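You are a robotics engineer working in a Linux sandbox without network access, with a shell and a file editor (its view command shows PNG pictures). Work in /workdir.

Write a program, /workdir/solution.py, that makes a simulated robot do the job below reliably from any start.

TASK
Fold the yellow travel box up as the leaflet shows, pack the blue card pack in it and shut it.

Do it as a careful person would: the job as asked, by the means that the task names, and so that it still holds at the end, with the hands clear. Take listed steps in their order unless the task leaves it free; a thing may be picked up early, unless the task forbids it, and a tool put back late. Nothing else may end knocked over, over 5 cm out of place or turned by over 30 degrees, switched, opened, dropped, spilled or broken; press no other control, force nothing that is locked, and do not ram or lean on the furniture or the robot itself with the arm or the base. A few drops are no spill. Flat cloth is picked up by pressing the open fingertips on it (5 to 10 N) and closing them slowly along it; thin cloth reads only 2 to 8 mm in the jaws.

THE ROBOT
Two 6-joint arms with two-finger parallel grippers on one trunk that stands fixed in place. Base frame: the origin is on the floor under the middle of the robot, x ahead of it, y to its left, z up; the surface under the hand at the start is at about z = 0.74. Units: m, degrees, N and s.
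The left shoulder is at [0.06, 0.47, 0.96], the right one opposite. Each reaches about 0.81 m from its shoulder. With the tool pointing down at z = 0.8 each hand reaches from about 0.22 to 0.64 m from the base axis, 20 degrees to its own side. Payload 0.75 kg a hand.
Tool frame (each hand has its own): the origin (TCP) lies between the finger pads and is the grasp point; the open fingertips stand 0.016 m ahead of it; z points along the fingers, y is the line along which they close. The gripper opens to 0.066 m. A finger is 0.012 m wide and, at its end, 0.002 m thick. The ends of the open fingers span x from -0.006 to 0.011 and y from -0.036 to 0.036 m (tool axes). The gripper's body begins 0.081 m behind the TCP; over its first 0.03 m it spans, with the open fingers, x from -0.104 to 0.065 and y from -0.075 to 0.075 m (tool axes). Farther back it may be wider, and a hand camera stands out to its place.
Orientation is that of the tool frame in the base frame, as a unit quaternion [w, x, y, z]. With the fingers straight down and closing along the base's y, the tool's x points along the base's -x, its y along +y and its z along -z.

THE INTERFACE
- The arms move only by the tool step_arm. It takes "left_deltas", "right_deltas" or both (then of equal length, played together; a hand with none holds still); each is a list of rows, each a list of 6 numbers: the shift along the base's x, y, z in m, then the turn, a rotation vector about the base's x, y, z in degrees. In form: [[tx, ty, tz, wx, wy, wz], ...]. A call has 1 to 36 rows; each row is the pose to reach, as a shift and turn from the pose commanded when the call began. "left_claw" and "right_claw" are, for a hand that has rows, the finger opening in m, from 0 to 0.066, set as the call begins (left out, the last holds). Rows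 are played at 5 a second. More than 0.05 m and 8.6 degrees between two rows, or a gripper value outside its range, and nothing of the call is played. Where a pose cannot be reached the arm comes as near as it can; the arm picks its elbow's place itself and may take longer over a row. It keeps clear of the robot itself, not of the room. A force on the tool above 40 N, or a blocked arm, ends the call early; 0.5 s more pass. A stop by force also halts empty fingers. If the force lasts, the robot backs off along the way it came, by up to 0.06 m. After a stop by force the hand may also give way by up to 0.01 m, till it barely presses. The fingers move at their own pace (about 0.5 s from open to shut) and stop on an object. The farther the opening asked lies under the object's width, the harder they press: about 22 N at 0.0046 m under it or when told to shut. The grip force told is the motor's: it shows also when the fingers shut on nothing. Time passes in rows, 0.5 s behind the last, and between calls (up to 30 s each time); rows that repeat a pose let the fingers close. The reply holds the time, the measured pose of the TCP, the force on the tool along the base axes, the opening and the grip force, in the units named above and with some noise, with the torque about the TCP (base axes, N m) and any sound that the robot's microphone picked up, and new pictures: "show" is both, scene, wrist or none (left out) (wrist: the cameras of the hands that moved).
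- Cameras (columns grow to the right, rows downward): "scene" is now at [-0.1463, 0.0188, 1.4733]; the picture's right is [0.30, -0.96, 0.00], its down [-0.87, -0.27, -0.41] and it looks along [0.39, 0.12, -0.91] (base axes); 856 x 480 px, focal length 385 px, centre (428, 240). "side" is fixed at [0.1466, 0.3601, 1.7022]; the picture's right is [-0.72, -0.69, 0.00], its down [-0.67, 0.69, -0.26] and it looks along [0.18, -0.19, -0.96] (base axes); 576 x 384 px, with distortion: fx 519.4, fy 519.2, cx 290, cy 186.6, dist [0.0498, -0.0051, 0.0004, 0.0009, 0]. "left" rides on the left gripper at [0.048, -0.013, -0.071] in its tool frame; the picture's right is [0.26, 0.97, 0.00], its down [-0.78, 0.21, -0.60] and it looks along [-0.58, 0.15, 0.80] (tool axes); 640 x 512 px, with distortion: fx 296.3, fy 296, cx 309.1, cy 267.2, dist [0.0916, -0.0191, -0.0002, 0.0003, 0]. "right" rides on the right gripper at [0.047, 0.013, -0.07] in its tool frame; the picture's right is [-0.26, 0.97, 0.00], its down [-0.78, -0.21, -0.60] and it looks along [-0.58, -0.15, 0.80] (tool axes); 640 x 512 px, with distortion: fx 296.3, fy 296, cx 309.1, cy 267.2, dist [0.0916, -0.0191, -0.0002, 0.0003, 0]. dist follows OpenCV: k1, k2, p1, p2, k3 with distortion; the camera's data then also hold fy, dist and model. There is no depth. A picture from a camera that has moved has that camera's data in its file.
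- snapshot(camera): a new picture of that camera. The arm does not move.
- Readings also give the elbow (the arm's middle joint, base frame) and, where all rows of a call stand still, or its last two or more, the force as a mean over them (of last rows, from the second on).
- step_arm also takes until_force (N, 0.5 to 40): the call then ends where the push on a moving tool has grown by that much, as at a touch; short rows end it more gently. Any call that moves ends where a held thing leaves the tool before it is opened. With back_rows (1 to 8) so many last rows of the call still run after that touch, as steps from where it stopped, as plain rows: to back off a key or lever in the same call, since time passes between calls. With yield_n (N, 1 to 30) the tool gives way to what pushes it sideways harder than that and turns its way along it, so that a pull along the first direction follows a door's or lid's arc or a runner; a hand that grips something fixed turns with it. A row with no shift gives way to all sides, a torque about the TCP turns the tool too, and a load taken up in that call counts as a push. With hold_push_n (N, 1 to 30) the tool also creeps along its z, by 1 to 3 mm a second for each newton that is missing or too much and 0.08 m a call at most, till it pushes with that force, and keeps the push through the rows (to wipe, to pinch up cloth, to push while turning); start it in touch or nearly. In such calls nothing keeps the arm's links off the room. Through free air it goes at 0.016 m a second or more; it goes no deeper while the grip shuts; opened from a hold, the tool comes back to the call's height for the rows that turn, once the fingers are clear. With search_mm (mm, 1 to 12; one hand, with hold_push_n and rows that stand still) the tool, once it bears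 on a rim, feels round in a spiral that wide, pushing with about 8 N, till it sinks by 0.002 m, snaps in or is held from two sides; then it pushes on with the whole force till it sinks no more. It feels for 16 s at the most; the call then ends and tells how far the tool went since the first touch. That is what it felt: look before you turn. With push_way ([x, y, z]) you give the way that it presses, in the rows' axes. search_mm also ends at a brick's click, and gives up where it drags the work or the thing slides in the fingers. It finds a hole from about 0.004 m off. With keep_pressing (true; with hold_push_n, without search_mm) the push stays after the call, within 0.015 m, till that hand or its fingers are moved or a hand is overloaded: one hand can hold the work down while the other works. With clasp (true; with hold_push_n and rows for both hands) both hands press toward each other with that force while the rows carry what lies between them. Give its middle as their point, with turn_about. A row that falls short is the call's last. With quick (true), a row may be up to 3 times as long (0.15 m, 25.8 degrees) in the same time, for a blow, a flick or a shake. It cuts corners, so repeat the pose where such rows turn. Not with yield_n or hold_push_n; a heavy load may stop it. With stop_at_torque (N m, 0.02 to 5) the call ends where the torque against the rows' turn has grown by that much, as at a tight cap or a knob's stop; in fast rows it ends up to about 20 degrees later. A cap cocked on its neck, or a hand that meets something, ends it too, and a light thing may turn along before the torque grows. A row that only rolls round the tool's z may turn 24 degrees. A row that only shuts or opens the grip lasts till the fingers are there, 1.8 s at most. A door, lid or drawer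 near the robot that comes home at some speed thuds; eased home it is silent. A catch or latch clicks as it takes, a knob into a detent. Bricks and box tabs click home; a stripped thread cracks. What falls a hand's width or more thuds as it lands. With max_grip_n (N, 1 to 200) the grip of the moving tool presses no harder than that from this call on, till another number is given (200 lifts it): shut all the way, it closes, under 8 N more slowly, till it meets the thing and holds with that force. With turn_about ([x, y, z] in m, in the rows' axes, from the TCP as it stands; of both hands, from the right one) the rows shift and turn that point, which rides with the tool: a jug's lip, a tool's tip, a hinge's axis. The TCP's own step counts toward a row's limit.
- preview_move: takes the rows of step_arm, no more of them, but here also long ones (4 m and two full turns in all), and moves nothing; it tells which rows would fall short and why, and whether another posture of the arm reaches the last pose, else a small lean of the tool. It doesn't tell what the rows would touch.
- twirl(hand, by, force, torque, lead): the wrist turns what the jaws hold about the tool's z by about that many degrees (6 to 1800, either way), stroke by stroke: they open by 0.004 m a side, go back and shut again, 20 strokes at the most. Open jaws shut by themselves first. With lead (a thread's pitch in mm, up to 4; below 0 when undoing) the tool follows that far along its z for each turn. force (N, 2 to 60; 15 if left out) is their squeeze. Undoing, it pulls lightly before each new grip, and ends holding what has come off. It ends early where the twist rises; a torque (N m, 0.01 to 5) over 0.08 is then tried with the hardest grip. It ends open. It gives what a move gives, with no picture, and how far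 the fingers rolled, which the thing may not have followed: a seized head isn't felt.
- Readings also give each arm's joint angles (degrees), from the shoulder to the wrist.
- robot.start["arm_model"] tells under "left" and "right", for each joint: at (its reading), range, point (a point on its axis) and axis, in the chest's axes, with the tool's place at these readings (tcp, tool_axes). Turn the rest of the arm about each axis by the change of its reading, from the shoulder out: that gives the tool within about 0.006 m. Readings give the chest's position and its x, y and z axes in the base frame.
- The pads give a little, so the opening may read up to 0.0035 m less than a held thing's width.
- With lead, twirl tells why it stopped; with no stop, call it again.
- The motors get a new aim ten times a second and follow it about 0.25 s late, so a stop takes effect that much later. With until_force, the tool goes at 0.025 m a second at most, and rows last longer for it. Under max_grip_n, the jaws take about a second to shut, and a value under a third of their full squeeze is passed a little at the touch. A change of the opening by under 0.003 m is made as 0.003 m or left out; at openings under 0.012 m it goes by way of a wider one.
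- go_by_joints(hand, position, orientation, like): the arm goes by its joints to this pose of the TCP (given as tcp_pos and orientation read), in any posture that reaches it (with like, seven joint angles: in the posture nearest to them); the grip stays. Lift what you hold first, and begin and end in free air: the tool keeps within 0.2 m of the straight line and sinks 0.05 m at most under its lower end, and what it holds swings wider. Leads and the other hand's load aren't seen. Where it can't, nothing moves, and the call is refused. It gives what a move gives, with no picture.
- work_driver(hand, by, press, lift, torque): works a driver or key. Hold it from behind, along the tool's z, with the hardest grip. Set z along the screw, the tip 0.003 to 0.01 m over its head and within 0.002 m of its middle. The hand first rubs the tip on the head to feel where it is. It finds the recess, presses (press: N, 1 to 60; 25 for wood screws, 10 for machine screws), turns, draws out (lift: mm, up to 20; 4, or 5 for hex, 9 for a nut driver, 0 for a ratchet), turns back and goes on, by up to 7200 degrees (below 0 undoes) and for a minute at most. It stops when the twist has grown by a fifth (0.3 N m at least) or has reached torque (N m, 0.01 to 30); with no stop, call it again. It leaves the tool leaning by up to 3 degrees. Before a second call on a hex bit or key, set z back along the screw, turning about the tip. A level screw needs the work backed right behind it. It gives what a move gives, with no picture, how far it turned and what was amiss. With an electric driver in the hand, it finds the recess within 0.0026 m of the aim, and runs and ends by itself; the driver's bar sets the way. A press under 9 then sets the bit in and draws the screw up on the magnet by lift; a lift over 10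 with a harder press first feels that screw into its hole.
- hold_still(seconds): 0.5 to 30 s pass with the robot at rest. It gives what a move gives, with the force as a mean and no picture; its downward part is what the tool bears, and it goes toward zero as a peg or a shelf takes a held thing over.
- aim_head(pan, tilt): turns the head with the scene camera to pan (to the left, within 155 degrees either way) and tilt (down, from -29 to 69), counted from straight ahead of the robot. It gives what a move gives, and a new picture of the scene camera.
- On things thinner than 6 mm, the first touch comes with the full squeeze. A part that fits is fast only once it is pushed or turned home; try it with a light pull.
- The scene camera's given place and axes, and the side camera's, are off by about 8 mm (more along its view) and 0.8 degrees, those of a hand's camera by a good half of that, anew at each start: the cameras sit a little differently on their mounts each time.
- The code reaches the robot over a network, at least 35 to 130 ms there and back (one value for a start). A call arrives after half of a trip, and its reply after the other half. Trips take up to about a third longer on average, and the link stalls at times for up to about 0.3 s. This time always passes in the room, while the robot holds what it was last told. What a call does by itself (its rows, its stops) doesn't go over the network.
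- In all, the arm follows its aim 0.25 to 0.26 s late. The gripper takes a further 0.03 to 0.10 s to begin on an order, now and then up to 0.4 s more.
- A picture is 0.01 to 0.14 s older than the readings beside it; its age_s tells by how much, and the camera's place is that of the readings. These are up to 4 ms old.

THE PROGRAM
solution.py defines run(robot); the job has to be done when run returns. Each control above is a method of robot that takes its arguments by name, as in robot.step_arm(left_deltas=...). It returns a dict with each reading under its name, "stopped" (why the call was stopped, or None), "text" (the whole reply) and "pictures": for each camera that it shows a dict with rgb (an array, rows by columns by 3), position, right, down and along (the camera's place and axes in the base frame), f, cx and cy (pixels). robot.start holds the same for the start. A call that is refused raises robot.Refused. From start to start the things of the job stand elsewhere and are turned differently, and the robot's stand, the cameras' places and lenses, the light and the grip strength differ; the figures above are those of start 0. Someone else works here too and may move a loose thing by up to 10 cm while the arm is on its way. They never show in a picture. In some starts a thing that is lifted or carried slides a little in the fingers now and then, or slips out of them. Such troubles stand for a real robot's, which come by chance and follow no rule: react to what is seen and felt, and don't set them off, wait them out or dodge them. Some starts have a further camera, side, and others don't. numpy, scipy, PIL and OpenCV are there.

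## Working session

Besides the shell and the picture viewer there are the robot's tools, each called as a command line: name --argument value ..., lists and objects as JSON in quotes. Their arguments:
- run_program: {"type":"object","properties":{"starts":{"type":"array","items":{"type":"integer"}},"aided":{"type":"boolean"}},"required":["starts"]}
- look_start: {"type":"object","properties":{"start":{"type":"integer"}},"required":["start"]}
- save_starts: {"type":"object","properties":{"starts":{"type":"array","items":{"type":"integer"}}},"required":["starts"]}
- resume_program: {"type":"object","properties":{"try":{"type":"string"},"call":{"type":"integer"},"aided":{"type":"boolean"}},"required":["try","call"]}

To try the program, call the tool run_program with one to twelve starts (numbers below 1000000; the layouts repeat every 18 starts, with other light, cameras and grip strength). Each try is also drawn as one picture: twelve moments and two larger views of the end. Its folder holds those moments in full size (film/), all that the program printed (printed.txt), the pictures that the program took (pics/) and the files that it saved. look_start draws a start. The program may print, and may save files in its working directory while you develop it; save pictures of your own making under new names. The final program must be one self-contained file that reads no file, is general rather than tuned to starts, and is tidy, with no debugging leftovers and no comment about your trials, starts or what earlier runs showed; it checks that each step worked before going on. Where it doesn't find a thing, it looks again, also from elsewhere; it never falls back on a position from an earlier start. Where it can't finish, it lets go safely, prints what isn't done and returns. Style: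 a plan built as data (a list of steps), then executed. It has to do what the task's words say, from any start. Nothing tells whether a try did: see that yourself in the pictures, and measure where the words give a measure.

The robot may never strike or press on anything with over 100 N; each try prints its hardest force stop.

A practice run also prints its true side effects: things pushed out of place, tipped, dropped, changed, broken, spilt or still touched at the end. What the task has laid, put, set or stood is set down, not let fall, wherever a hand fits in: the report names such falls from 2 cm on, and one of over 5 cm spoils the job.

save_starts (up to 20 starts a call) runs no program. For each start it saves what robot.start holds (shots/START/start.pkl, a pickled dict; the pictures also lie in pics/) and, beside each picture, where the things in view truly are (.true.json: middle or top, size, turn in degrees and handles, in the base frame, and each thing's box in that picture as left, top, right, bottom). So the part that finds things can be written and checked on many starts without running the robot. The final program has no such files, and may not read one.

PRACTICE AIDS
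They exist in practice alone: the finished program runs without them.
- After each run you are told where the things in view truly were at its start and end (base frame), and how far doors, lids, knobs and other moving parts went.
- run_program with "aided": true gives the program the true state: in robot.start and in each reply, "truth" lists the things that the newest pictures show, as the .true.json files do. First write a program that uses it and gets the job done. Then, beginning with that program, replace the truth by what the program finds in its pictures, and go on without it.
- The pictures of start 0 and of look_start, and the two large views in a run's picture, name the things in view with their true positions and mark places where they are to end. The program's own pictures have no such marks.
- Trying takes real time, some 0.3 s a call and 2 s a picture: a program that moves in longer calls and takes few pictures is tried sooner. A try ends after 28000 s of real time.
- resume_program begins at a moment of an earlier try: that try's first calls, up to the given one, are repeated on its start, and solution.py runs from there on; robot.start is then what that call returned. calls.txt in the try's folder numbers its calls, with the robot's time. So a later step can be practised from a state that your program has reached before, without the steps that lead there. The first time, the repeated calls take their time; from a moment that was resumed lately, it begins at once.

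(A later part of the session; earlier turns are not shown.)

View /tmp/b.png

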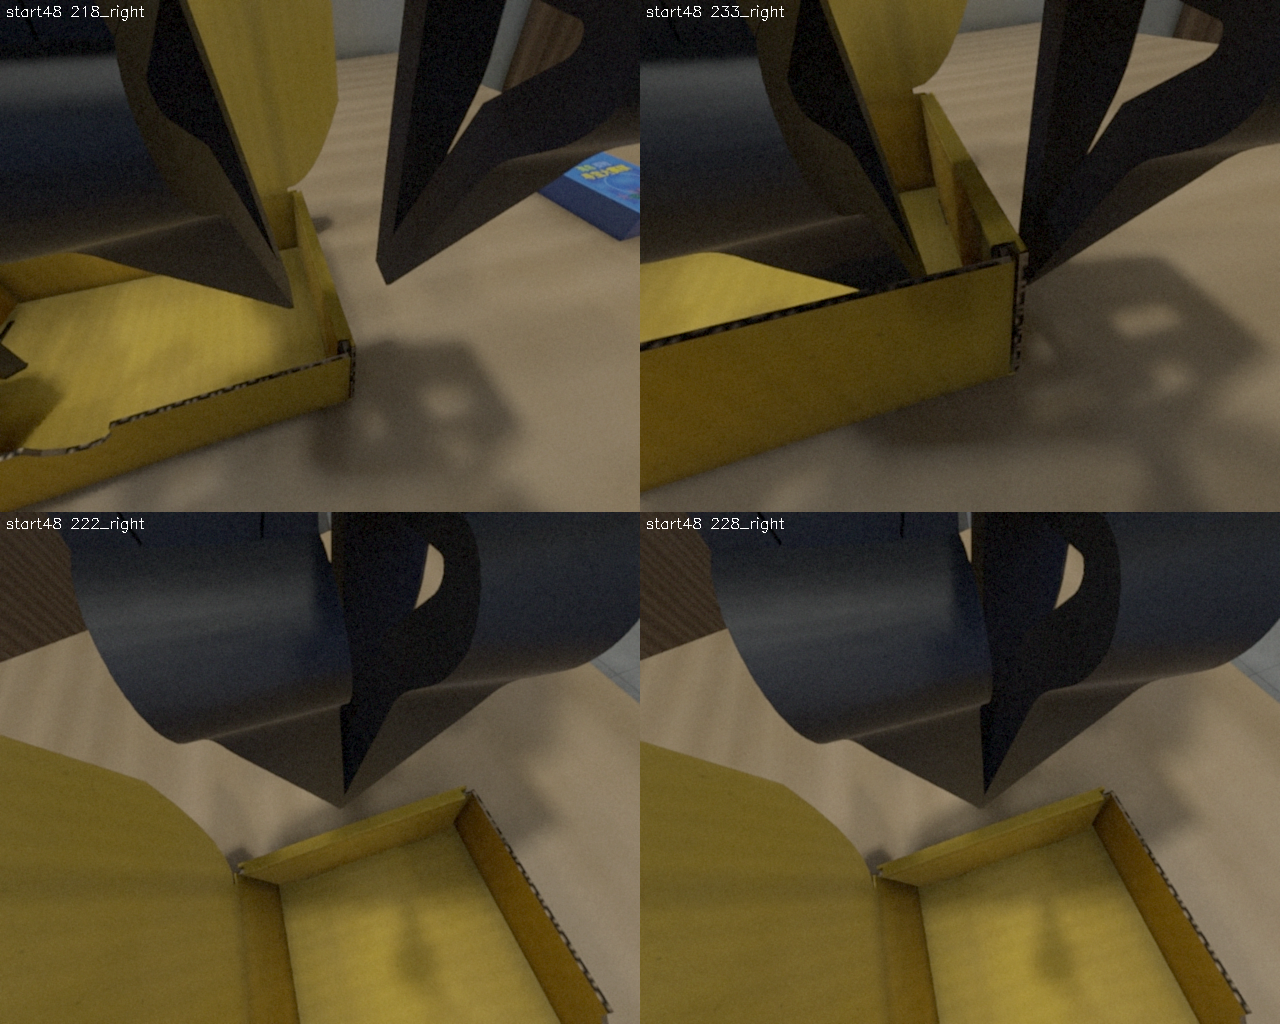

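resume_program --try "090_start48" --call 215 --aided true

```text
start 48: the program ran to its end; ended at 703 s after 1 calls; force stops 0; side effects: travel box is still touched; travel box right side is still touched; travel box right inner is still touched; picture: runs/094_start48/film.png
truly, at the start (base frame, m): yellow travel box middle [0.367, 0.253, 0.741], turned -84.0 degrees; blue card pack middle [0.419, -0.06, 0.752], turned -89.0 degrees; yellow travel box inside top [0.371, 0.254, 0.742], turned -84.0 degrees; yellow travel box left back ear middle [0.434, 0.373, 0.741], turned to 0.0 degrees (shut 90.0, open 0.0); yellow travel box left wall top middle [0.354, 0.393, 0.741], turned to 0.0 degrees (shut 90.0, open 0.0); yellow travel box left inner wall middle [0.351, 0.418, 0.741], turned to 0.0 degrees (shut 90.0, open 0.0); yellow travel box left outer wall middle [0.356, 0.367, 0.741], turned to -0.0 degrees (shut 90.0, open 0.0); yellow travel box left lid wing middle [0.518, 0.368, 0.741], turned to 0.0 degrees (shut 90.0, open 0.0); yellow travel box right inner wall middle [0.383, 0.088, 0.741], turned to 0.0 degrees (shut 90.0, open 0.0); yellow travel box right front ear middle [0.3, 0.134, 0.741], turned to -0.0 degrees (shut 90.0, open 0.0); yellow travel box right wall top middle [0.381, 0.113, 0.741], turned to 0.0 degrees (shut 90.0, open 0.0); yellow travel box back wall middle [0.447, 0.261, 0.741], turned to -0.0 degrees (shut 90.0, open 0.0); yellow travel box right outer wall middle [0.378, 0.139, 0.741], turned to 0.0 degrees (shut 90.0, open 0.0); yellow travel box left front ear middle [0.279, 0.358, 0.741], turned to -0.0 degrees (shut 90.0, open 0.0); yellow travel box lid middle [0.524, 0.268, 0.741], turned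 to -0.0 degrees (shut 90.0, open 0.0); yellow travel box front wall middle [0.289, 0.246, 0.741], turned to 0.0 degrees (shut 90.0, open 0.0)
truly, at the end (base frame, m): yellow travel box middle [0.405, 0.036, 0.741], turned -92.0 degrees; blue card pack middle [0.428, -0.285, 0.752], turned -89.0 degrees; yellow travel box inside top [0.409, 0.036, 0.742], turned -92.0 degrees; yellow travel box right front ear middle [0.368, -0.051, 0.765], turned to 89.4 degrees (shut 90.0, open 0.0); yellow travel box right outer wall middle [0.401, -0.055, 0.765], turned to 89.4 degrees (shut 90.0, open 0.0); yellow travel box right inner wall middle [0.402, -0.049, 0.766], turned to 101.7 degrees (shut 90.0, open 0.0); yellow travel box left front ear middle [0.374, 0.124, 0.765], turned to 94.0 degrees (shut 90.0, open 0.0); yellow travel box right wall top middle [0.402, -0.053, 0.789], turned to 74.0 degrees (shut 90.0, open 0.0); yellow travel box right back ear middle [0.435, -0.054, 0.765], turned to 89.5 degrees (shut 90.0, open 0.0); yellow travel box front wall middle [0.347, 0.038, 0.764], turned to 86.0 degrees (shut 90.0, open 0.0); yellow travel box left outer wall middle [0.409, 0.15, 0.741], turned to 0.2 degrees (shut 90.0, open 0.0); yellow travel box back wall middle [0.462, 0.034, 0.765], turned to 86.2 degrees (shut 90.0, open 0.0); yellow travel box left wall top middle [0.41, 0.176, 0.741], turned to -0.1 degrees (shut 90.0, open 0.0); yellow travel box left lid wing middle [0.475, 0.133, 0.845], turned to 15.5 degrees (shut 90.0, open 0.0); yellow travel box lid middle [0.475, 0.033, 0.842], turned to -8.1 degrees (shut 90.0, open 0.0); yellow travel box left inner wall middle [0.411, 0.202, 0.741], turned to 0.1 degrees (shut 90.0, open 0.0)
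truly, parts that move: yellow travel box left back ear turns from 90 (shut) to 0 (open) degrees: 0 at the start, 0 to 90.4 on the way, 90.3 at the end; yellow travel box left wall top turns from 90 (shut) to 0 (open) degrees: 0 at the start, -0.1 to 0 on the way, -0.1 at the end; yellow travel box left inner wall turns from 90 (shut) to 0 (open) degrees: 0 at the start, 0 to 0.1 on the way, 0.1 at the end; yellow travel box left outer wall turns from 90 (shut) to 0 (open) degrees: -0 at the start, -0 to 0.3 on the way, 0.2 at the end; yellow travel box left lid wing turns from 90 (shut) to 0 (open) degrees: 0 at the start, 0 to 15.5 on the way, 15.5 at the end; yellow travel box right inner wall turns from 90 (shut) to 0 (open) degrees: 0 at the start, 0 to 101.7 on the way, 101.7 at the end; yellow travel box right front ear turns from 90 (shut) to 0 (open) degrees: -0 at the start, -0 to 92.6 on the way, 89.4 at the end; yellow travel box right wall top turns from 90 (shut) to 0 (open) degrees: 0 at the start, 0 to 100.8 on the way, 74 at the end
right front ear 89.4 [0.368, -0.051, 0.765]
right outer 89.4 [0.401, -0.055, 0.765]
right inner 101.7 [0.402, -0.049, 0.766]
left front ear 94.0 [0.374, 0.124, 0.765]
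right top 74.0 [0.402, -0.053, 0.789]
right back ear 89.5 [0.435, -0.054, 0.765]
front 86.0 [0.347, 0.038, 0.764]
back 86.2 [0.462, 0.034, 0.765]
0.03 [-0.2  1.  -1.4] 6.6 [-58. -89.  76.]
```

```bash
cd /workdir; ls; ls src dev; wc -l src/*
```

```text
dev
geo.py
pics
runs
shots
solution.py
src
src_v1
src_v2
src_v3
src_v4
start0
dev:
__pycache__
_go.py
build.py
cal.pkl
core.py
dry.py
e1.py
e2.py
e3.py
e4.py
e5.py
e6.py
e7.py
e8.py
errfit.py
f1.py
f2.py
f3.py
f4.py
f5.py
f6.py
f7.py
fingfit.py
flatfit.py
fric.py
fric2.py
full.py
fv.py
go.sh
harness.py
kin.py
lib0.py
miss.py
odd.sh
old_pinch.txt
opt.py
opt3.py
ortho.py
p.sh
packs.py
playfit.py
plot.py
quiet.txt
reg.py
replay.py
rub.py
s1.py
s2.py
s3.py
scan.py
scan2.py
scan3.py
shares.py
stiff.py
sub.py
t1.py
t2.py
t3.py
t4.py
t5.py
t6.py
t7.py
t8.py
t9.py
upto.py
v1.py
vt.py
vw.py
w1.py
w2.py
w3.py
w4.py
w5.py
x.sh

src:
10_geometry.py
20_box.py
30_vision.py
35_things.py
38_room.py
40_motion.py
45_bench.py
50_job.py
60_plan.py
   182 src/10_geometry.py
   120 src/20_box.py
   351 src/30_vision.py
    66 src/35_things.py
    56 src/38_room.py
   201 src/40_motion.py
   323 src/45_bench.py
   671 src/50_job.py
   108 src/60_plan.py
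  2078 total
```

```bash
cd /workdir; cat src/50_job.py
```

```text
# ---------------------------------------------------------------- the job

@dataclass
class Spot:
    """A place for the box, unless the leaflet is so near that it would leave less than a gap, or less room from the box's middle."""
    x: float
    y: float
    gap: float = 0.027
    room: float = 0


NEAR_SPOT = Spot(0.335, 0.06)
BACK_SPOT = Spot(0.4, 0.03, gap=0.072)
FRONT_SPOT = Spot(0.4, 0.03)
WALL_SPOT = Spot(0.4, 0.03, room=0.168)
CLOSE_SPOT = Spot(0.358, 0.03)
PACK_SPOT = np.array([0.43, -0.29])


@dataclass
class Flap:
    """A flap to be lifted by an edge. The tables go by its crease's angle."""
    crease: str
    edge: tuple
    out: float
    torque: float
    holds: Holds
    lean: dict
    back: dict
    squeeze: dict
    slide: float = 0
    rub: tuple = ()
    steer: float = 0
    depth: float = 16
    lowest: float = -1
    stirs: dict = field(default_factory=dict)
    width: float = WIDE_OPEN

    def stop(self, angle, flip, lean=None, shift=(0, 0, 0), back=None):
        """The hand's pose and push with the edge swung up by an angle."""
        def table(values):
            return np.interp(angle, list(values), list(values.values()))

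        panel, out = PANELS[self.crease], bearing(self.out)
        swing = about(panel.pivot, panel.axis * angle * DEG)
        edge = np.array([*self.edge, 0]) * MM
        lean = (table(self.lean) if lean is None else lean) * DEG
        along, inside = -np.sin(lean) * out - np.cos(lean) * Z, swing.R @ Z
        outward = unit(np.cross(along, swing.R @ np.cross(Z, out)))
        face = along - 0.09 * outward
        face = unit(face - max(0, face @ inside) * inside)
        face = face * -np.sign(face @ swing.R @ out)
        tip = swing(edge + shift) + (table(self.back) if back is None else back) * MM * face
        tip[2] = max(tip[2], self.lowest * MM)
        lever = np.linalg.norm(np.cross(panel.axis, edge - panel.pivot))
        push = self.torque / lever * np.clip(0.25 + angle / 16, 0, 1) * Z - table(self.squeeze) * out
        return hand_at(tip, pointing(along, flip * outward), flip, self.width), swing.R @ push


@dataclass
class Sweep:
    """A panel to be led round by the closed fingers. Spots (mm) and tilts (heading, lean, toward) go from flat to bent."""
    crease: str
    angle: float
    force: float
    spots: list
    tilts: list
    holds: Holds
    dwell: float = 15
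    rest: float = 0.6
    stirs: dict = field(default_factory=dict)

    def between(self, values, degrees):
        return np.array([np.interp(degrees, np.linspace(0, self.angle, len(values)), each) for each in np.transpose(values)])

    def spot(self, degrees):
        return np.array([*self.between(self.spots, degrees), 0]) * MM

    def stop(self, belief, degrees, side, variant, push):
        """The pose in which the fingers just touch the panel at an angle, and their push."""
        heading, lean, toward = self.between(self.tilts, degrees) + variant
        poses = fold(belief.frame(), belief.angles() | {self.crease: degrees * DEG})
        pose = hand_at(poses[self.crease](self.spot(degrees)), belief.frame().R @ attitude(heading * side, lean, toward * side))
        normal, depth = poses[self.crease].R[:, 2], 0
        for name in (name for name in moved_by(self.crease) if poses[name].R[:, 2] @ normal > 0.7):
            local = (poses[name].inverse() @ pose)(CLOSED_FINGERS)
            depth = local[BLANK.label(local) == NAMES.index(name), 2].max(initial=depth)
        pose = Pose(pose.p - (depth + CARD / 2) * normal, pose.R)
        return raised(pose, max(0, belief.frame().p[2] + 3 * MM - pose(CLOSED_FINGERS)[:, 2].min())), push * normal


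@dataclass
class Twist:
    """A panel to be pinched at a spot (mm) and led through some sets of angles, the last of which it is to rest at."""
    panel: str
    spot: tuple
    slants: tuple
    path: list
    push: tuple
    holds: Holds
    dwell: float = 15

    def stops(self, belief, grip, first, last, push=0):
        """The hand's poses from one set of angles to another."""
        angles = [belief.angles() | {name: angle * DEG for name, angle in each.items()} for each in (first, last)]
        count = 2 + int(max(abs(angles[1][name] - angles[0][name]) for name in CREASES) / (12 * DEG))
        return [(fold(belief.frame(), {name: np.interp(share, (0, 1), [each[name] for each in angles]) for name in CREASES})[self.panel] @ grip,
                 push * belief.frame().R @ self.push) for share in np.linspace(0, 1, count)]


class Folder(Bench):
    """The robot's skills with this box."""

    def recover(self, creases):
        """After a mishap: backs off, finds the box again, and measures the creases that were being worked."""
        self.withdraw()
        if not self.fit_box(self.picture("scene"), 5 * MM):
            self.locate_box(np.arange(-60, 61, 5))
        for crease in creases:
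            self.measure("right" if crease.startswith("right") else "left", crease, self.belief.angle(crease)[0])
        if not self.packed:
            self.locate_pack("scene")

    def survey(self):
        for hand in HANDS:
            self.jump(hand, parking(hand))
        self.leaflet = find_leaflet(self.belief, self.locate_box(np.arange(-180, 180, 4)))
        self.locate_pack("scene")
        self.calibrate_roughly()
        self.leaflet = find_leaflet(self.belief, self.picture("scene"))
        self.locate_pack("scene")

    def calibrate_roughly(self):
        for hand in HANDS:
            side, frame = SIDE[hand], self.belief.frame()
            spots = [hand_at(frame.p + [0.03, side * away, 0.15], attitude(-20 * side, lean, 100 * side))
                     for away, lean in ((0.05, 10), (0.1, 20), (0.15, 30), (0.2, 35))]
            room = Room(self.surroundings(), self.body(other(hand)))
            self.travel(hand, self.choose(hand, [(k * MM, [spot], spot) for k, spot in enumerate(spots)], WIDE_OPEN, room),
                        WIDE_OPEN, show="wrist")
            view = self.picture(hand)
            self.belief.fit(view, self.belief.finger_edges)
            if not self.fit_box(view, 0):
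                raise Failed("the box is not where it was")
            self.park(hand)

    def calibrate(self):
        for hand in HANDS:
            side = SIDE[hand]
            for point, R in (((-10, 130, 70), attitude(-90 * side, 25, 80 * side)), ((40, 120, 60), attitude(0, 35, 80 * side)),
                             ((0, 130, 70), attitude(-170 * side, 10, 90 * side))):
                self.travel(hand, self.belief.frame() @ hand_at(np.array(point) * [1, side, 1] * MM, R), WIDE_OPEN, show="wrist")
                self.look(hand, 0)

    def find_pack_below(self, hand, R):
        """Brings the hand over the pack and finds it closely."""
        for _ in range(3):
            self.travel(hand, hand_at(self.pack.p + 0.1 * Z, R), WIDE_OPEN, show="wrist")
            if self.locate_pack(hand):
                return
        raise Failed("the pack is never where it was")

    def clear_pack(self):
        """Slides the pack aside under the closed fingers."""
        hand, R = "right", attitude(30, 10, -90)
        self.find_pack_below(hand, R)
        start, end = (hand_at([*place[:2], TABLE_Z + 24 * MM], R) for place in (self.pack.p, PACK_SPOT))
        self.move({hand: [raised(start, 0.03)]}, grip={hand: 0})
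        rise, pull = self.touch_down({hand: start}, 6)[hand], 2 * unit(end.p - start.p) - 6 * Z
        self.move({hand: [(raised(start, rise), pull), (raised(end, rise), pull), (raised(end, rise), -4 * Z)]}, speed=0.06)
        self.move({hand: [raised(end, 0.01), raised(end, 0.07)]})
        self.move({hand: [raised(end, 0.09)]}, grip={hand: WIDE_OPEN}, pause=2, show="wrist")
        self.locate_pack(hand)

    def pack_is_clear(self):
        return np.linalg.norm(self.pack.p[:2] - PACK_SPOT) < 0.04

    def limit(self, spot):
        """How far out the leaflet lets the box's middle lie."""
        cloud = np.vstack([pose(PANEL_CLOUDS[name]) for name, pose in fold(Pose(), self.belief.angles()).items()])
        foot = self.leaflet[np.abs(self.leaflet[:, 1] - spot.y) < 0.15, 0].min(initial=1)
        return foot - max(spot.room, (cloud @ [1, 0, -0.15]).max() + spot.gap)

    def frame_at(self, spot):
        return Pose([min(spot.x, self.limit(spot)), spot.y, self.belief.frame().p[2]])

    def lies_at(self, spot, slack=1.0):
        shift, turned = self.belief.frame().gap(self.frame_at(spot))
        return shift < slack * 15 * MM and turned < slack * 5 * DEG and self.belief.frame().p[0] < self.limit(spot) + 9 * MM

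    def drag_box(self, spot):
        """Slides the box to a spot, square to the robot, under the closed fingers of both hands."""
        def spots(hand):
            if self.belief.angle(hand + " outer")[0] < 5:
                return [(0, 150, 1), (0, 115, 1), (140, 95, 1)][:3 if self.belief.angle("back")[0] < 5 else 2]
            return [(-10, 86.5, 48)] if self.belief.angle(hand + " top")[0] > 80 else [(-20, 55, 1), (0, 55, 1)]

        self.let_go()
        self.park("right")
        frame, goal, grips = self.belief.frame(), self.frame_at(spot), {}
        frames = [frame.toward(goal, share) for share in (0, 0.5, 1)]
        room = Room(self.surroundings(), *[box_cloud(each, self.belief.angles()) for each in frames])
        for hand in HANDS:
            ways, beside = [], Room(arm=[frame(grip(gripper_cloud(0))) for grip in grips.values()])
            for (k, (u, v, w)), (cost, R) in product(enumerate(spots(hand)), pressing_attitudes(hand)):
                grip = hand_at(np.array([u, v * SIDE[hand], w]) * MM, R)
                if beside.clearance(frame(grip(gripper_cloud(0, False)))) > 15 * MM:
                    poses = [each @ grip for each in frames]
                    ways.append((cost + k * 2 * MM, [raised(poses[0], 0.04), *poses, raised(poses[-1], 0.07)], grip))
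            grips[hand] = self.choose(hand, ways, 0, room)
            self.travel(hand, raised(frame @ grips[hand], 0.04), 0, show="wrist")
            self.look(hand)
        frame = self.belief.frame()
        frames = [frame.toward(goal, share) for share in np.linspace(0, 1, 5)]
        paths = {}
        for hand, rise in self.touch_down({hand: frame @ grip for hand, grip in grips.items()}, 8).items():
            grip = raised(grips[hand], rise)
            pull = 2.5 * unit((goal @ grip).p - (frame @ grip).p) - 8 * Z
            paths[hand] = [(each @ grip, pull) for each in frames] + [(goal @ grip, -8 * Z)]
        self.move(paths, speed=0.05, spin=15)
        self.move({hand: [raised(self.aim(hand), 4 * MM), raised(self.aim(hand), 0.07)] for hand in HANDS}, show="wrist")
        self.belief.place(*goal.p[:2], 0, 10 * MM, 4 * DEG)
        for hand in HANDS:
            self.look(hand, 0)

    def plan_lift(self, hand, flap, angles, *entry):
        """Picks the way round for the hand, which comes in by `entry`. Also gives what the other hand must keep clear of."""
        frame, ways = self.belief.frame(), []
        for flip in (1, -1):
            poses = [frame @ flap.stop(angle, flip, *more)[0] for angle, *more in [*entry, *zip(angles)]]
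            middle = frame(np.array([np.mean(flap.holds.us), np.mean(flap.holds.vs), 0]) * MM)
            ways.append((4 * MM * (poses[0].R[:, 0] @ (middle - poses[0].p) < 0), poses, (flip, poses)))
        flip, poses = self.choose(hand, ways, flap.width, Room(self.surroundings(), self.box(but=moved_by(flap.crease))))
        return flip, [self.sweep(hand, poses, flap.width)] + [self.box({flap.crease: angle}) for angle in angles]

    def swing_up(self, hand, flap, flip, first, last, dwell):
        """Swings a flap up from one angle to another, holds it there a while and lets it spring back."""
        def stop(angle):
            pose, push = flap.stop(angle, flip)
            line, out = self.held.p - pose([TIP_X, flip * flap.width / 2, TIP_Z]), bearing(flap.out)
            aside = np.cross(Z, out) * np.clip(line @ np.cross(Z, out) / abs(line @ out), -1, 1)
            return self.on_box(pose, push - flap.steer * min(0, push @ out) * aside)

        for a, b in zip((first, 30, 90, 130), (30, 90, 130, last)):
            a, b = max(a, first), min(b, last)
            if a < b:
                glance = 60 < b < last - 15
                self.move({hand: [stop(each) for each in np.linspace(a, b, 7)]}, speed=0.03, spin=20, show="wrist" if glance else "none")
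                if glance:
                    self.belief.expect(flap.crease, b - 4, 8)
                    self.fit_box(self.picture(hand))
        self.take(self.robot.hold_still(seconds=dwell))
        rest = 4 + (0.44 + 0.0065 * dwell) * last
        self.belief.expect_all({flap.crease: rest} | flap.stirs)
        self.move({hand: [self.on_box(flap.stop(each, flip)[0]) for each in np.linspace(last, max(5, rest - 16), 6)]}, speed=0.06)
        self.move({hand: [drawn_back(self.aim(hand), (flap.depth + 24) * MM)]}, show="wrist")
        self.measure(hand, flap.crease, rest)

    def raise_flap(self, hand, flap, angles, dwell):
        """Reaches under a flap that already stands off the table, and swings it up to the first of some angles that there is room for."""
        first, shift = self.belief.angle(flap.crease)[0] - 10, flap.depth * MM * bearing(flap.out)
        for angle in angles:
            try:
                flip, obstacles = self.plan_lift(hand, flap, np.linspace(first, angle, 6), (first, None, shift))
                self.hold(other(hand), flap.holds, *obstacles)
                break
            except NoRoom:
                if angle == angles[-1]:
                    raise
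        outside = flap.stop(first, flip, shift=shift)[0]
        self.travel(hand, self.belief.frame() @ raised(outside, 20 * MM), flap.width, show="wrist")
        self.look(hand)
        for pose in (raised(outside, 3 * MM), flap.stop(first, flip)[0]):
            self.move({hand: [self.on_box(pose)]}, speed=0.03)
        self.swing_up(hand, flap, flip, first, angle, dwell)

    def tip_and_raise(self, hand, flap, angle, dwell):
        """While the other hand tips the box back by its lid, a fingertip slips under the front flap; then it swings the flap up."""
        if self.belief.angle(flap.crease)[0] > 20:
            return self.raise_flap(hand, flap, (angle,), dwell)
        helper, first, shift = other(hand), 15, flap.depth * MM * bearing(flap.out)

        def tipping(way, *tilts):
            back = self.belief.angles()["back"]
            lids = [fold(self.belief.frame(), self.belief.angles() | {"back": back - tilt * DEG})["lid"] for tilt in tilts]
            return [hand_at(lid(way[0] * MM), self.belief.frame().R @ way[1]) for lid in lids]

        self.let_go()
        flip, obstacles = self.plan_lift(hand, flap, np.linspace(first, angle, 7), (first, None, shift))
        spot, ways = self.pick_hold(helper, flap.holds, *obstacles), []
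        for (k, (u, v)), (cost, R) in product(enumerate(product((200, 235), (15, 40))), pressing_attitudes(helper)):
< truncated lines 294-412 >
...turn self.on_box(hand_at(np.array([-32, v * side, w]) * MM, R, -side, width * MM), (0, push[0] * side, push[1]))

        def rising():
            if self.belief.angle(hand + " top")[0] > 30:
                return ROLL_AGAIN
            first = np.clip(self.belief.angle(hand + " outer")[0] - 6, 16, 65)
            rows = [(90.6 + 97.4 * np.cos(a), 97.4 * np.sin(a) - 17, 30, 50, -1.2 * np.sin(a), 1.2 * np.cos(a))
                    for a in np.linspace(first, 80, 6) * DEG]
            return [(rows[0][0] + 14, *rows[0][1:4], 0, 0)] + rows + ROLL_OVER

        poses = [stop(*row)[0] for row in rising() + FOLD_DOWN]
        opening = rising()[0][3] * MM
        self.hold(other(hand), holds, self.sweep(hand, poses, opening))
        self.travel(hand, drawn_back(poses[0], 0.06), opening, show="wrist")
        self.look(hand)
        self.move({hand: [stop(*rising()[0])]})
        self.move({hand: [stop(*row) for row in rising()]}, speed=0.04)
        for before, row in zip(ROLL_OVER[-1:] + FOLD_DOWN, FOLD_DOWN):
            self.move({hand: [stop(*row)]}, speed=0.03, spin=15, grip={hand: before[3] * MM}, pause=1)
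        self.clicks = 0
        self.grip(hand, 0, 7, max_grip_n=8)
        self.let_go()
        for squeeze in (200, 8):
            self.grip(hand, 0, 6, max_grip_n=squeeze)
        for push in (8, 12, 16, 20):
            if not self.tabs_clicked():
                self.move({hand: [stop(85, 9, 0, 6, 0, -push)]}, speed=0.02, pause=2)
        self.move({hand: [(self.tool(hand), -2 * Z)]}, speed=0.02)
        self.move({hand: [self.aim(hand)]}, grip={hand: 0.03}, pause=3, max_grip_n=200)
        self.move({hand: [drawn_back(self.aim(hand), 0.075)]}, show="wrist")
        if self.tabs_clicked():
            self.trust_wall(hand)
        else:
            self.measure_wall(hand)

    def measure_wall(self, hand):
        """A rolled wall either stands or has sprung back half open."""
        for outer, top, inner in ((90, 90, 90), (51, 58, 50)):
            self.belief.expect_all({hand + " top": top, hand + " inner": inner})
            with suppress(Failed):
                self.measure(hand, hand + " outer", outer)
                if self.belief.angle(hand + " outer")[0] > outer - 10:
                    return

    def press_on(self, hand, spot, force, seconds):
        """Presses the closed fingers down on a spot (mm) of the box."""
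        spot = np.array(spot) * MM
        ways = [(cost, [self.belief.frame() @ hand_at(spot, R)], hand_at(spot, R)) for cost, R in pressing_attitudes(hand)
                if abs(R[0, 1]) > 0.9 and abs(R[1, 2]) < 0.1]
        pose = self.choose(hand, ways, 0, Room(self.surroundings(), self.box(), arm=[self.body(other(hand))]))
        self.travel(hand, self.belief.frame() @ raised(pose, 0.045), 0, show="wrist")
        self.look(hand)
        self.move({hand: [self.on_box(raised(pose, 6 * MM)), self.on_box(pose, -force * Z)]}, speed=0.03, pause=5 * seconds)
        self.move({hand: [self.on_box(raised(pose, 2 * MM)), self.on_box(raised(pose, 0.05))]}, show="wrist")

    def seat_wall(self, hand):
        """Presses a rolled wall's top down, so that its tabs go home."""
        self.press_on(hand, (-5, 86.5 * SIDE[hand], 48), 9 + 3.5 * self.attempt, 1)
        self.look(hand)

    def tabs_clicked(self):
        return self.clicks >= 2

    def trust_wall(self, hand):
        """From now on a side wall stays square; once both do, so do the front and the back."""
        self.belief.lock(*[f"{hand} {name}" for name in ("outer", "top", "inner", "front ear", "back ear")])
        if other(hand) + " outer" in self.belief.locked:
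            self.belief.lock("front", "back")

    def load_pack(self):
        """Lifts the pack over the side wall, sets it down on the box's floor and sees that it lies there."""
        hand = "right"
        self.let_go()
        self.park(other(hand))
        self.find_pack_below(hand, attitude(0, 8, 180))
        if self.pack_is_in():
            return
        goal, ways = Pose([-2 * MM, 0, CARD / 2]), []
        for heading, lean in product((0, 180), (8, 13, 18, 21)):
            grip = hand_at(np.array([-12, 0, 6]) * MM, attitude(heading, lean, 180))
            ways.append((lean * 0.2 * MM, [self.pack @ grip, self.belief.frame() @ goal @ grip], grip))
        grip = self.choose(hand, ways, WIDE_OPEN, Room(self.box(), self.leaflet, ROBOT_PLATE), 3 * MM)
        self.travel(hand, raised(self.pack @ grip, 0.05), WIDE_OPEN, show="wrist")
        if not self.locate_pack(hand):
            raise Failed("the pack has been moved")
        self.move({hand: [self.pack @ grip]}, speed=0.06)
        self.grip(hand, 0, 5)
        try:
            self.carry(hand, grip, goal)
        finally:
            self.carrying = False
            self.grip(hand, WIDE_OPEN)
        self.move({hand: [drawn_back(self.aim(hand), 0.08)]}, show="wrist")
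        self.look(hand)
        self.locate_pack(hand)

    def carry(self, hand, grip, goal):
        if not 0.045 < self.arms[hand].width < 0.06:
            raise Failed("the fingers have missed the pack")
        self.carrying = True
        self.move({hand: [raised(self.aim(hand), 0.015)]}, speed=0.05)
        beside = Pose([0, -0.15, 0])
        self.move({hand: [self.on_box(raised(beside @ grip, 0.015)), self.on_box(raised(beside @ grip, 0.062)),
                          self.on_box(raised(goal @ grip, 0.062)), self.on_box(raised(goal @ grip, 0.012))]}, show="wrist")
        self.fit_box(self.picture(hand))
        self.carrying = False
        self.move({hand: [self.on_box(goal @ grip, -3 * Z)]}, speed=0.03)

    def pack_is_in(self):
        u, v, _ = self.belief.frame().inverse()(self.pack.p)
        self.packed = -16 * MM < u < 24 * MM and abs(v) < 50 * MM
        return self.packed

    def squeeze_wing(self, hand, holds):
        """Slides the open fingers over the lid's edge, so that one tips the wing in, and squeezes the wing toward the lid."""
        side, gap, ways = SIDE[hand], 21 - 2 * self.attempt, []

        def stop(way, v, ahead, push=0):
            slant, flip = way
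            lid = self.belief.poses()["lid"]
            grip = hand_at(np.array([175, v * side, ahead]) * MM, pointing(bearing(-side * (90 + slant)), flip * Z))
            return lid @ grip, lid.R @ (-side * push * Y)

        path = [(118, 4), (100, 5, 0.5), (90, 11, 2), (80, 13, 3.5), (64, 13, 3), (44, gap / 2, 2)]
        for way in product((15, 5, 25), (1, -1)):
            poses = [stop(way, *row)[0] for row in [(170, 4)] + path]
            ways.append((abs(way[0] - 15) * 0.1 * MM, poses, (way, poses)))
        way, poses = self.choose(hand, ways, 0.05, Room(self.surroundings(), self.box(but=moved_by("lid"))))
        self.hold(other(hand), holds, self.sweep(hand, poses, 0.05), self.box({hand + " wing": 150}))
        self.travel(hand, poses[0], 0.032, show="wrist")
        self.look(hand)
        self.move({hand: [stop(way, *path[0])]})
        for part in (path[:3], path[3:5]):
            self.move({hand: [stop(way, *row) for row in part]}, speed=0.03)
        self.move({hand: [stop(way, *path[5])]}, speed=0.02, grip={hand: gap * MM}, pause=2)
        self.take(self.robot.hold_still(seconds=15))
        self.move({hand: [stop(way, 46, 20)]}, grip={hand: 0.056}, speed=0.03, pause=1)
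        self.belief.expect(hand + " wing", 86, 6)
        self.move({hand: [stop(way, 150, 20)]}, show="wrist")
        self.measure(hand, hand + " wing", 86)

    def tuck_in(self, hand):
        """With the other hand behind the box, two fingers astride the lid's front edge lead the tuck flap in and press the lid shut."""
        back, side, width, reach = other(hand), SIDE[hand], 42 * MM, 31 * MM
        self.let_go()

        def stop(way, lid, tuck, force=0, opening=width, shift=(0, 0, 0)):
            flip, aside = way
            poses = fold(Pose(), {"back": 90 * DEG, "lid": lid * DEG, "tuck": tuck * DEG})
            behind = np.sqrt(width ** 2 - (reach * np.sin(tuck * DEG)) ** 2) - reach * np.cos(tuck * DEG)
            front = poses["tuck"]([0.2127 + reach, -10 * MM * side, -CARD / 2])
            rear = poses["lid"]([0.2127 - behind, -10 * MM * side, -CARD / 2 - 1 * MM])
            lean = max(0, np.arcsin(unit(rear - front)[2]) / DEG)
            pose = hand_at(front + np.array(shift) * MM, turn(-side * aside * DEG * X) @ attitude(flip * 90, lean, 180), flip, width)
            pose = pose @ Pose([0, flip * (opening - width) / 2, 0])
            return self.on_box(pose, force * poses["tuck"].R[:, 2] + 1.5 * poses["lid"].R[:, 2] * (force > 0))

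        def pressing(lid, lean, opening=width, force=2):
            flip, aside = way
            rear = fold(Pose(), {"back": 90 * DEG, "lid": lid * DEG})["lid"]([0.175, -10 * MM * side, -CARD / 2])
            R = turn(-side * aside * DEG * X) @ attitude(flip * 90, lean, 180)
            return self.on_box(hand_at(rear, R, -flip, opening), -force * Z)

        lid, tuck = self.belief.angle("lid")[0], self.belief.angle("tuck")[0]
        path = [(lid, tuck, 0, width, (-3, 0, 14)), (lid, tuck, 0), (lid + 5, tuck + 15, 1), (50, 82, 3), (57, 96, 3), (61, 104, 3), (64, 106, 3), (71, 104, 3)]
        ways = []
        for way in product((1, -1), (10, 20, 0)):
            poses = [stop(way, *row)[0] for row in path]
            ways.append((abs(way[1] - 10) * 0.1 * MM, poses, (way, poses)))
        way, poses = self.choose(hand, ways, WIDE_OPEN, Room(self.surroundings(), self.box(but=moved_by("lid"))))
        ways = []
        for heading, lean, toward in product((-40, -20, 60, -120), (35, 45), (50, 65)):
            pose = hand_at(np.array([60.5, -10 * side, 36]) * MM, attitude(-heading * side, lean, -toward * side))
            ways.append((0, [self.belief.frame() @ pose], pose))
        brace = self.choose(back, ways, 0, Room(self.surroundings(), self.box(), arm=self.sweep(hand, poses, width)))
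        self.park(hand)
        self.travel(back, self.belief.frame() @ Pose(brace.p + [0.015, 0, 0.015], brace.R), 0, show="wrist")
        self.look(back)
        self.move({back: [self.on_box(brace)]}, speed=0.04)
        self.travel(hand, raised(poses[0], 0.03), width, show="wrist")
        self.look(hand)
        self.move({hand: [stop(way, *row) for row in path[:2]]}, speed=0.04)
        more = {each: np.zeros(3) for each in HANDS}
        for part in (path[2:4], path[4:5], path[5:6], path[6:7], path[6:7], path[7:]):
            stops = [stop(way, *row) for row in part]
            self.move({hand: [(pose, push + more[hand]) for pose, push in stops],
                       back: [(self.on_box(brace)[0], more[back] - 0.7 * push * [1, 1, 0]) for _, push in stops]}, speed=0.03)
            for each in HANDS:
                more[each] = more[each] + 0.7 * self.arms[each].lacking()
        self.move({hand: [pressing(72, 18), pressing(74, 8)], back: [self.on_box(brace)]}, speed=0.03)
        self.move({hand: [pressing(74, 8, WIDE_OPEN)]}, grip={hand: WIDE_OPEN}, speed=0.03, pause=1)
        self.move({hand: [pressing(82, 8, WIDE_OPEN), pressing(90, 8, WIDE_OPEN, 6)]}, speed=0.02, pause=3)
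        self.take(self.robot.hold_still(seconds=15))
        self.move({hand: [raised(self.aim(hand), 0.004), raised(self.aim(hand), 0.07)],
                   back: [self.on_box(Pose(brace.p + [0.008, 0, 0.004], brace.R)), self.on_box(Pose(brace.p + [0.015, 0, 0.04], brace.R))]},
                  speed=0.05, show="wrist")
        self.belief.expect("tuck", 90, 4)
        self.measure(hand, "lid", 90)
        if self.belief.angle("lid")[0] < 70:
            self.measure(hand, "tuck", 55)

    def press_lid(self, hand):
        self.press_on(hand, (-35, 10 * SIDE[hand], 47), 6 + 2 * self.attempt, 6)
        self.measure(hand, "lid", 90)


WING = Flap("left wing", (160, 120.5), 90, 0.08, Holds((170, 150, 135), (0, 20, -25, -50)),
            lean={0: 35}, back={0: 5, 15: 8}, squeeze={10: 3, 30: 1.5}, slide=22, rub=(13, 9))
BACK = Flap("back", (165, 82.8), 90, 0.19, Holds((0, -20, -40), (0, -20, -40, -60)),
            lean={0: 52}, back={0: 1, 10: 8, 25: 13, 45: 18}, squeeze={15: 1.5, 60: 0.5}, depth=50, lowest=2)
FRONT = Flap("front", (-102, 62), 180, 0.19, Holds((20, 33, 10), (0, -15, -30, -45, -60)),
             lean={0: 28, 40: 25, 70: 25, 153: 42}, back={0: 10, 80: 11}, squeeze={5: 3, 25: 1.5, 50: 0}, steer=0.7,
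             stirs={"left front ear": -13, "right front ear": -13})


BESIDE_FLOOR = Holds((-12, -24, 0), (-110, -120, -130, -150), 0.05)
BACK_OVER = Sweep("back", 158, 2, [(180, 70), (180, 70), (130, 68)], [(160, 58, 105), (160, 55, 72), (168, 50, 66)],
                  BESIDE_FLOOR, rest=0.57,
                  stirs={"lid": 7, "front": 78, "left back ear": -11, "right back ear": -11, "left wing": 14})


BACK_HALF = Sweep("back", 118, 2, [(180, 70), (180, 70), (160, 69)], [(160, 58, 105), (160, 56, 80), (164, 52, 69)],
                  BESIDE_FLOOR, rest=0.57)
FRONT_NUDGE = Sweep("front", 96, 3, [(-92, 50)] * 2, [(-80, 25, 120)] * 2,
                    Holds((0, -15, 15, -30), (20, 0, -25, -45, -65, -115, -140)), 1, 0.92)


def lid_back(angle):
    return Twist("lid", (122, 64), (35, 25, 45), [{"back": 92, "lid": 0}, {"back": 92, "lid": -angle}, {"back": 91, "lid": -0.55 * angle}],
                 (-4, 0, 0), Holds((-20, -35, -5), (0, 25, -25, 45, -45)), 5)


FLOOR_FRONT = Holds((-20, -35), (45, 60, -45, -60))
TUCK = Twist("tuck", (236, 60), (28, 22), [{"tuck": 92}, {"tuck": 48}], (0, 0, 0), FLOOR_FRONT, 1)


LID_DOWN = Twist("tuck", (236, 60), (18, 12, 25), [{"lid": 52}, {"lid": 28}], (0, 0, -4), None, 10)


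def wing(hand):
    return Twist(hand + " wing", (175, 103), (42, 45, 38, 52, 58), [{hand + " wing": 85}, {hand + " wing": 45}], (0, 0, 0), FLOOR_FRONT, 5)


def ear(hand, wall):
    side, way = SIDE[hand], {"front": -1, "back": 1}[wall]
    tilts = {"front": [(-25, 46, 104), (0, 48, 108), (20, 45, 85)], "back": [(-50, 45, 78), (-40, 45, 90), (5, 47, 110)]}[wall]
    return Sweep(f"{hand} {wall} ear", 148, 1.2, [(way * u, side * v) for u, v in ((64, 130), (74, 129), (68, 129))], tilts,
                 Holds((0, -15, 15, -30), (0, 20, -25, -45, -65)).on(side))


def side_flap(hand):
    side = SIDE[hand]
    return Flap(hand + " outer", (-8, 187.5 * side), 90 * side, 0.13, Holds((-15, -25, 0, 15), (0, -20, -30, -40)).on(side),
                lean={0: 30}, back={0: 6, 35: 9, 80: 14}, squeeze={10: 3, 30: 2, 60: 0}, slide=-16 * side, rub=(6, 5), width=0.056)


# The inner fingertip's way in rolling a side wall over: v, w (mm), lean, opening (mm), push along v and w (N).
ROLL_OVER = [(92, 82, 30, 50, -2.5, 0), (73, 79, 30, 50, -2.5, -1.5), (61, 68, 30, 50, -1.5, -2.5), (57, 59, 30, 50, 0, -3)]
ROLL_AGAIN = [(100, 68, 32, 66, 0, 0), (85, 63, 32, 66, 0, 0), (62, 62, 32, 66, -1, 0), (47, 64, 30, 66, -2.5, 0)]
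FOLD_DOWN = [(54, 49, 22, 42, 0, -3), (55, 39, 13, 38, 0, -3), (60, 28, 9, 33, 0, -2.5), (66, 18, 6, 27, 0, -2), (73, 11, 3, 19, 0, -1), (85, 9, 0, 6, 0, 0)]
```

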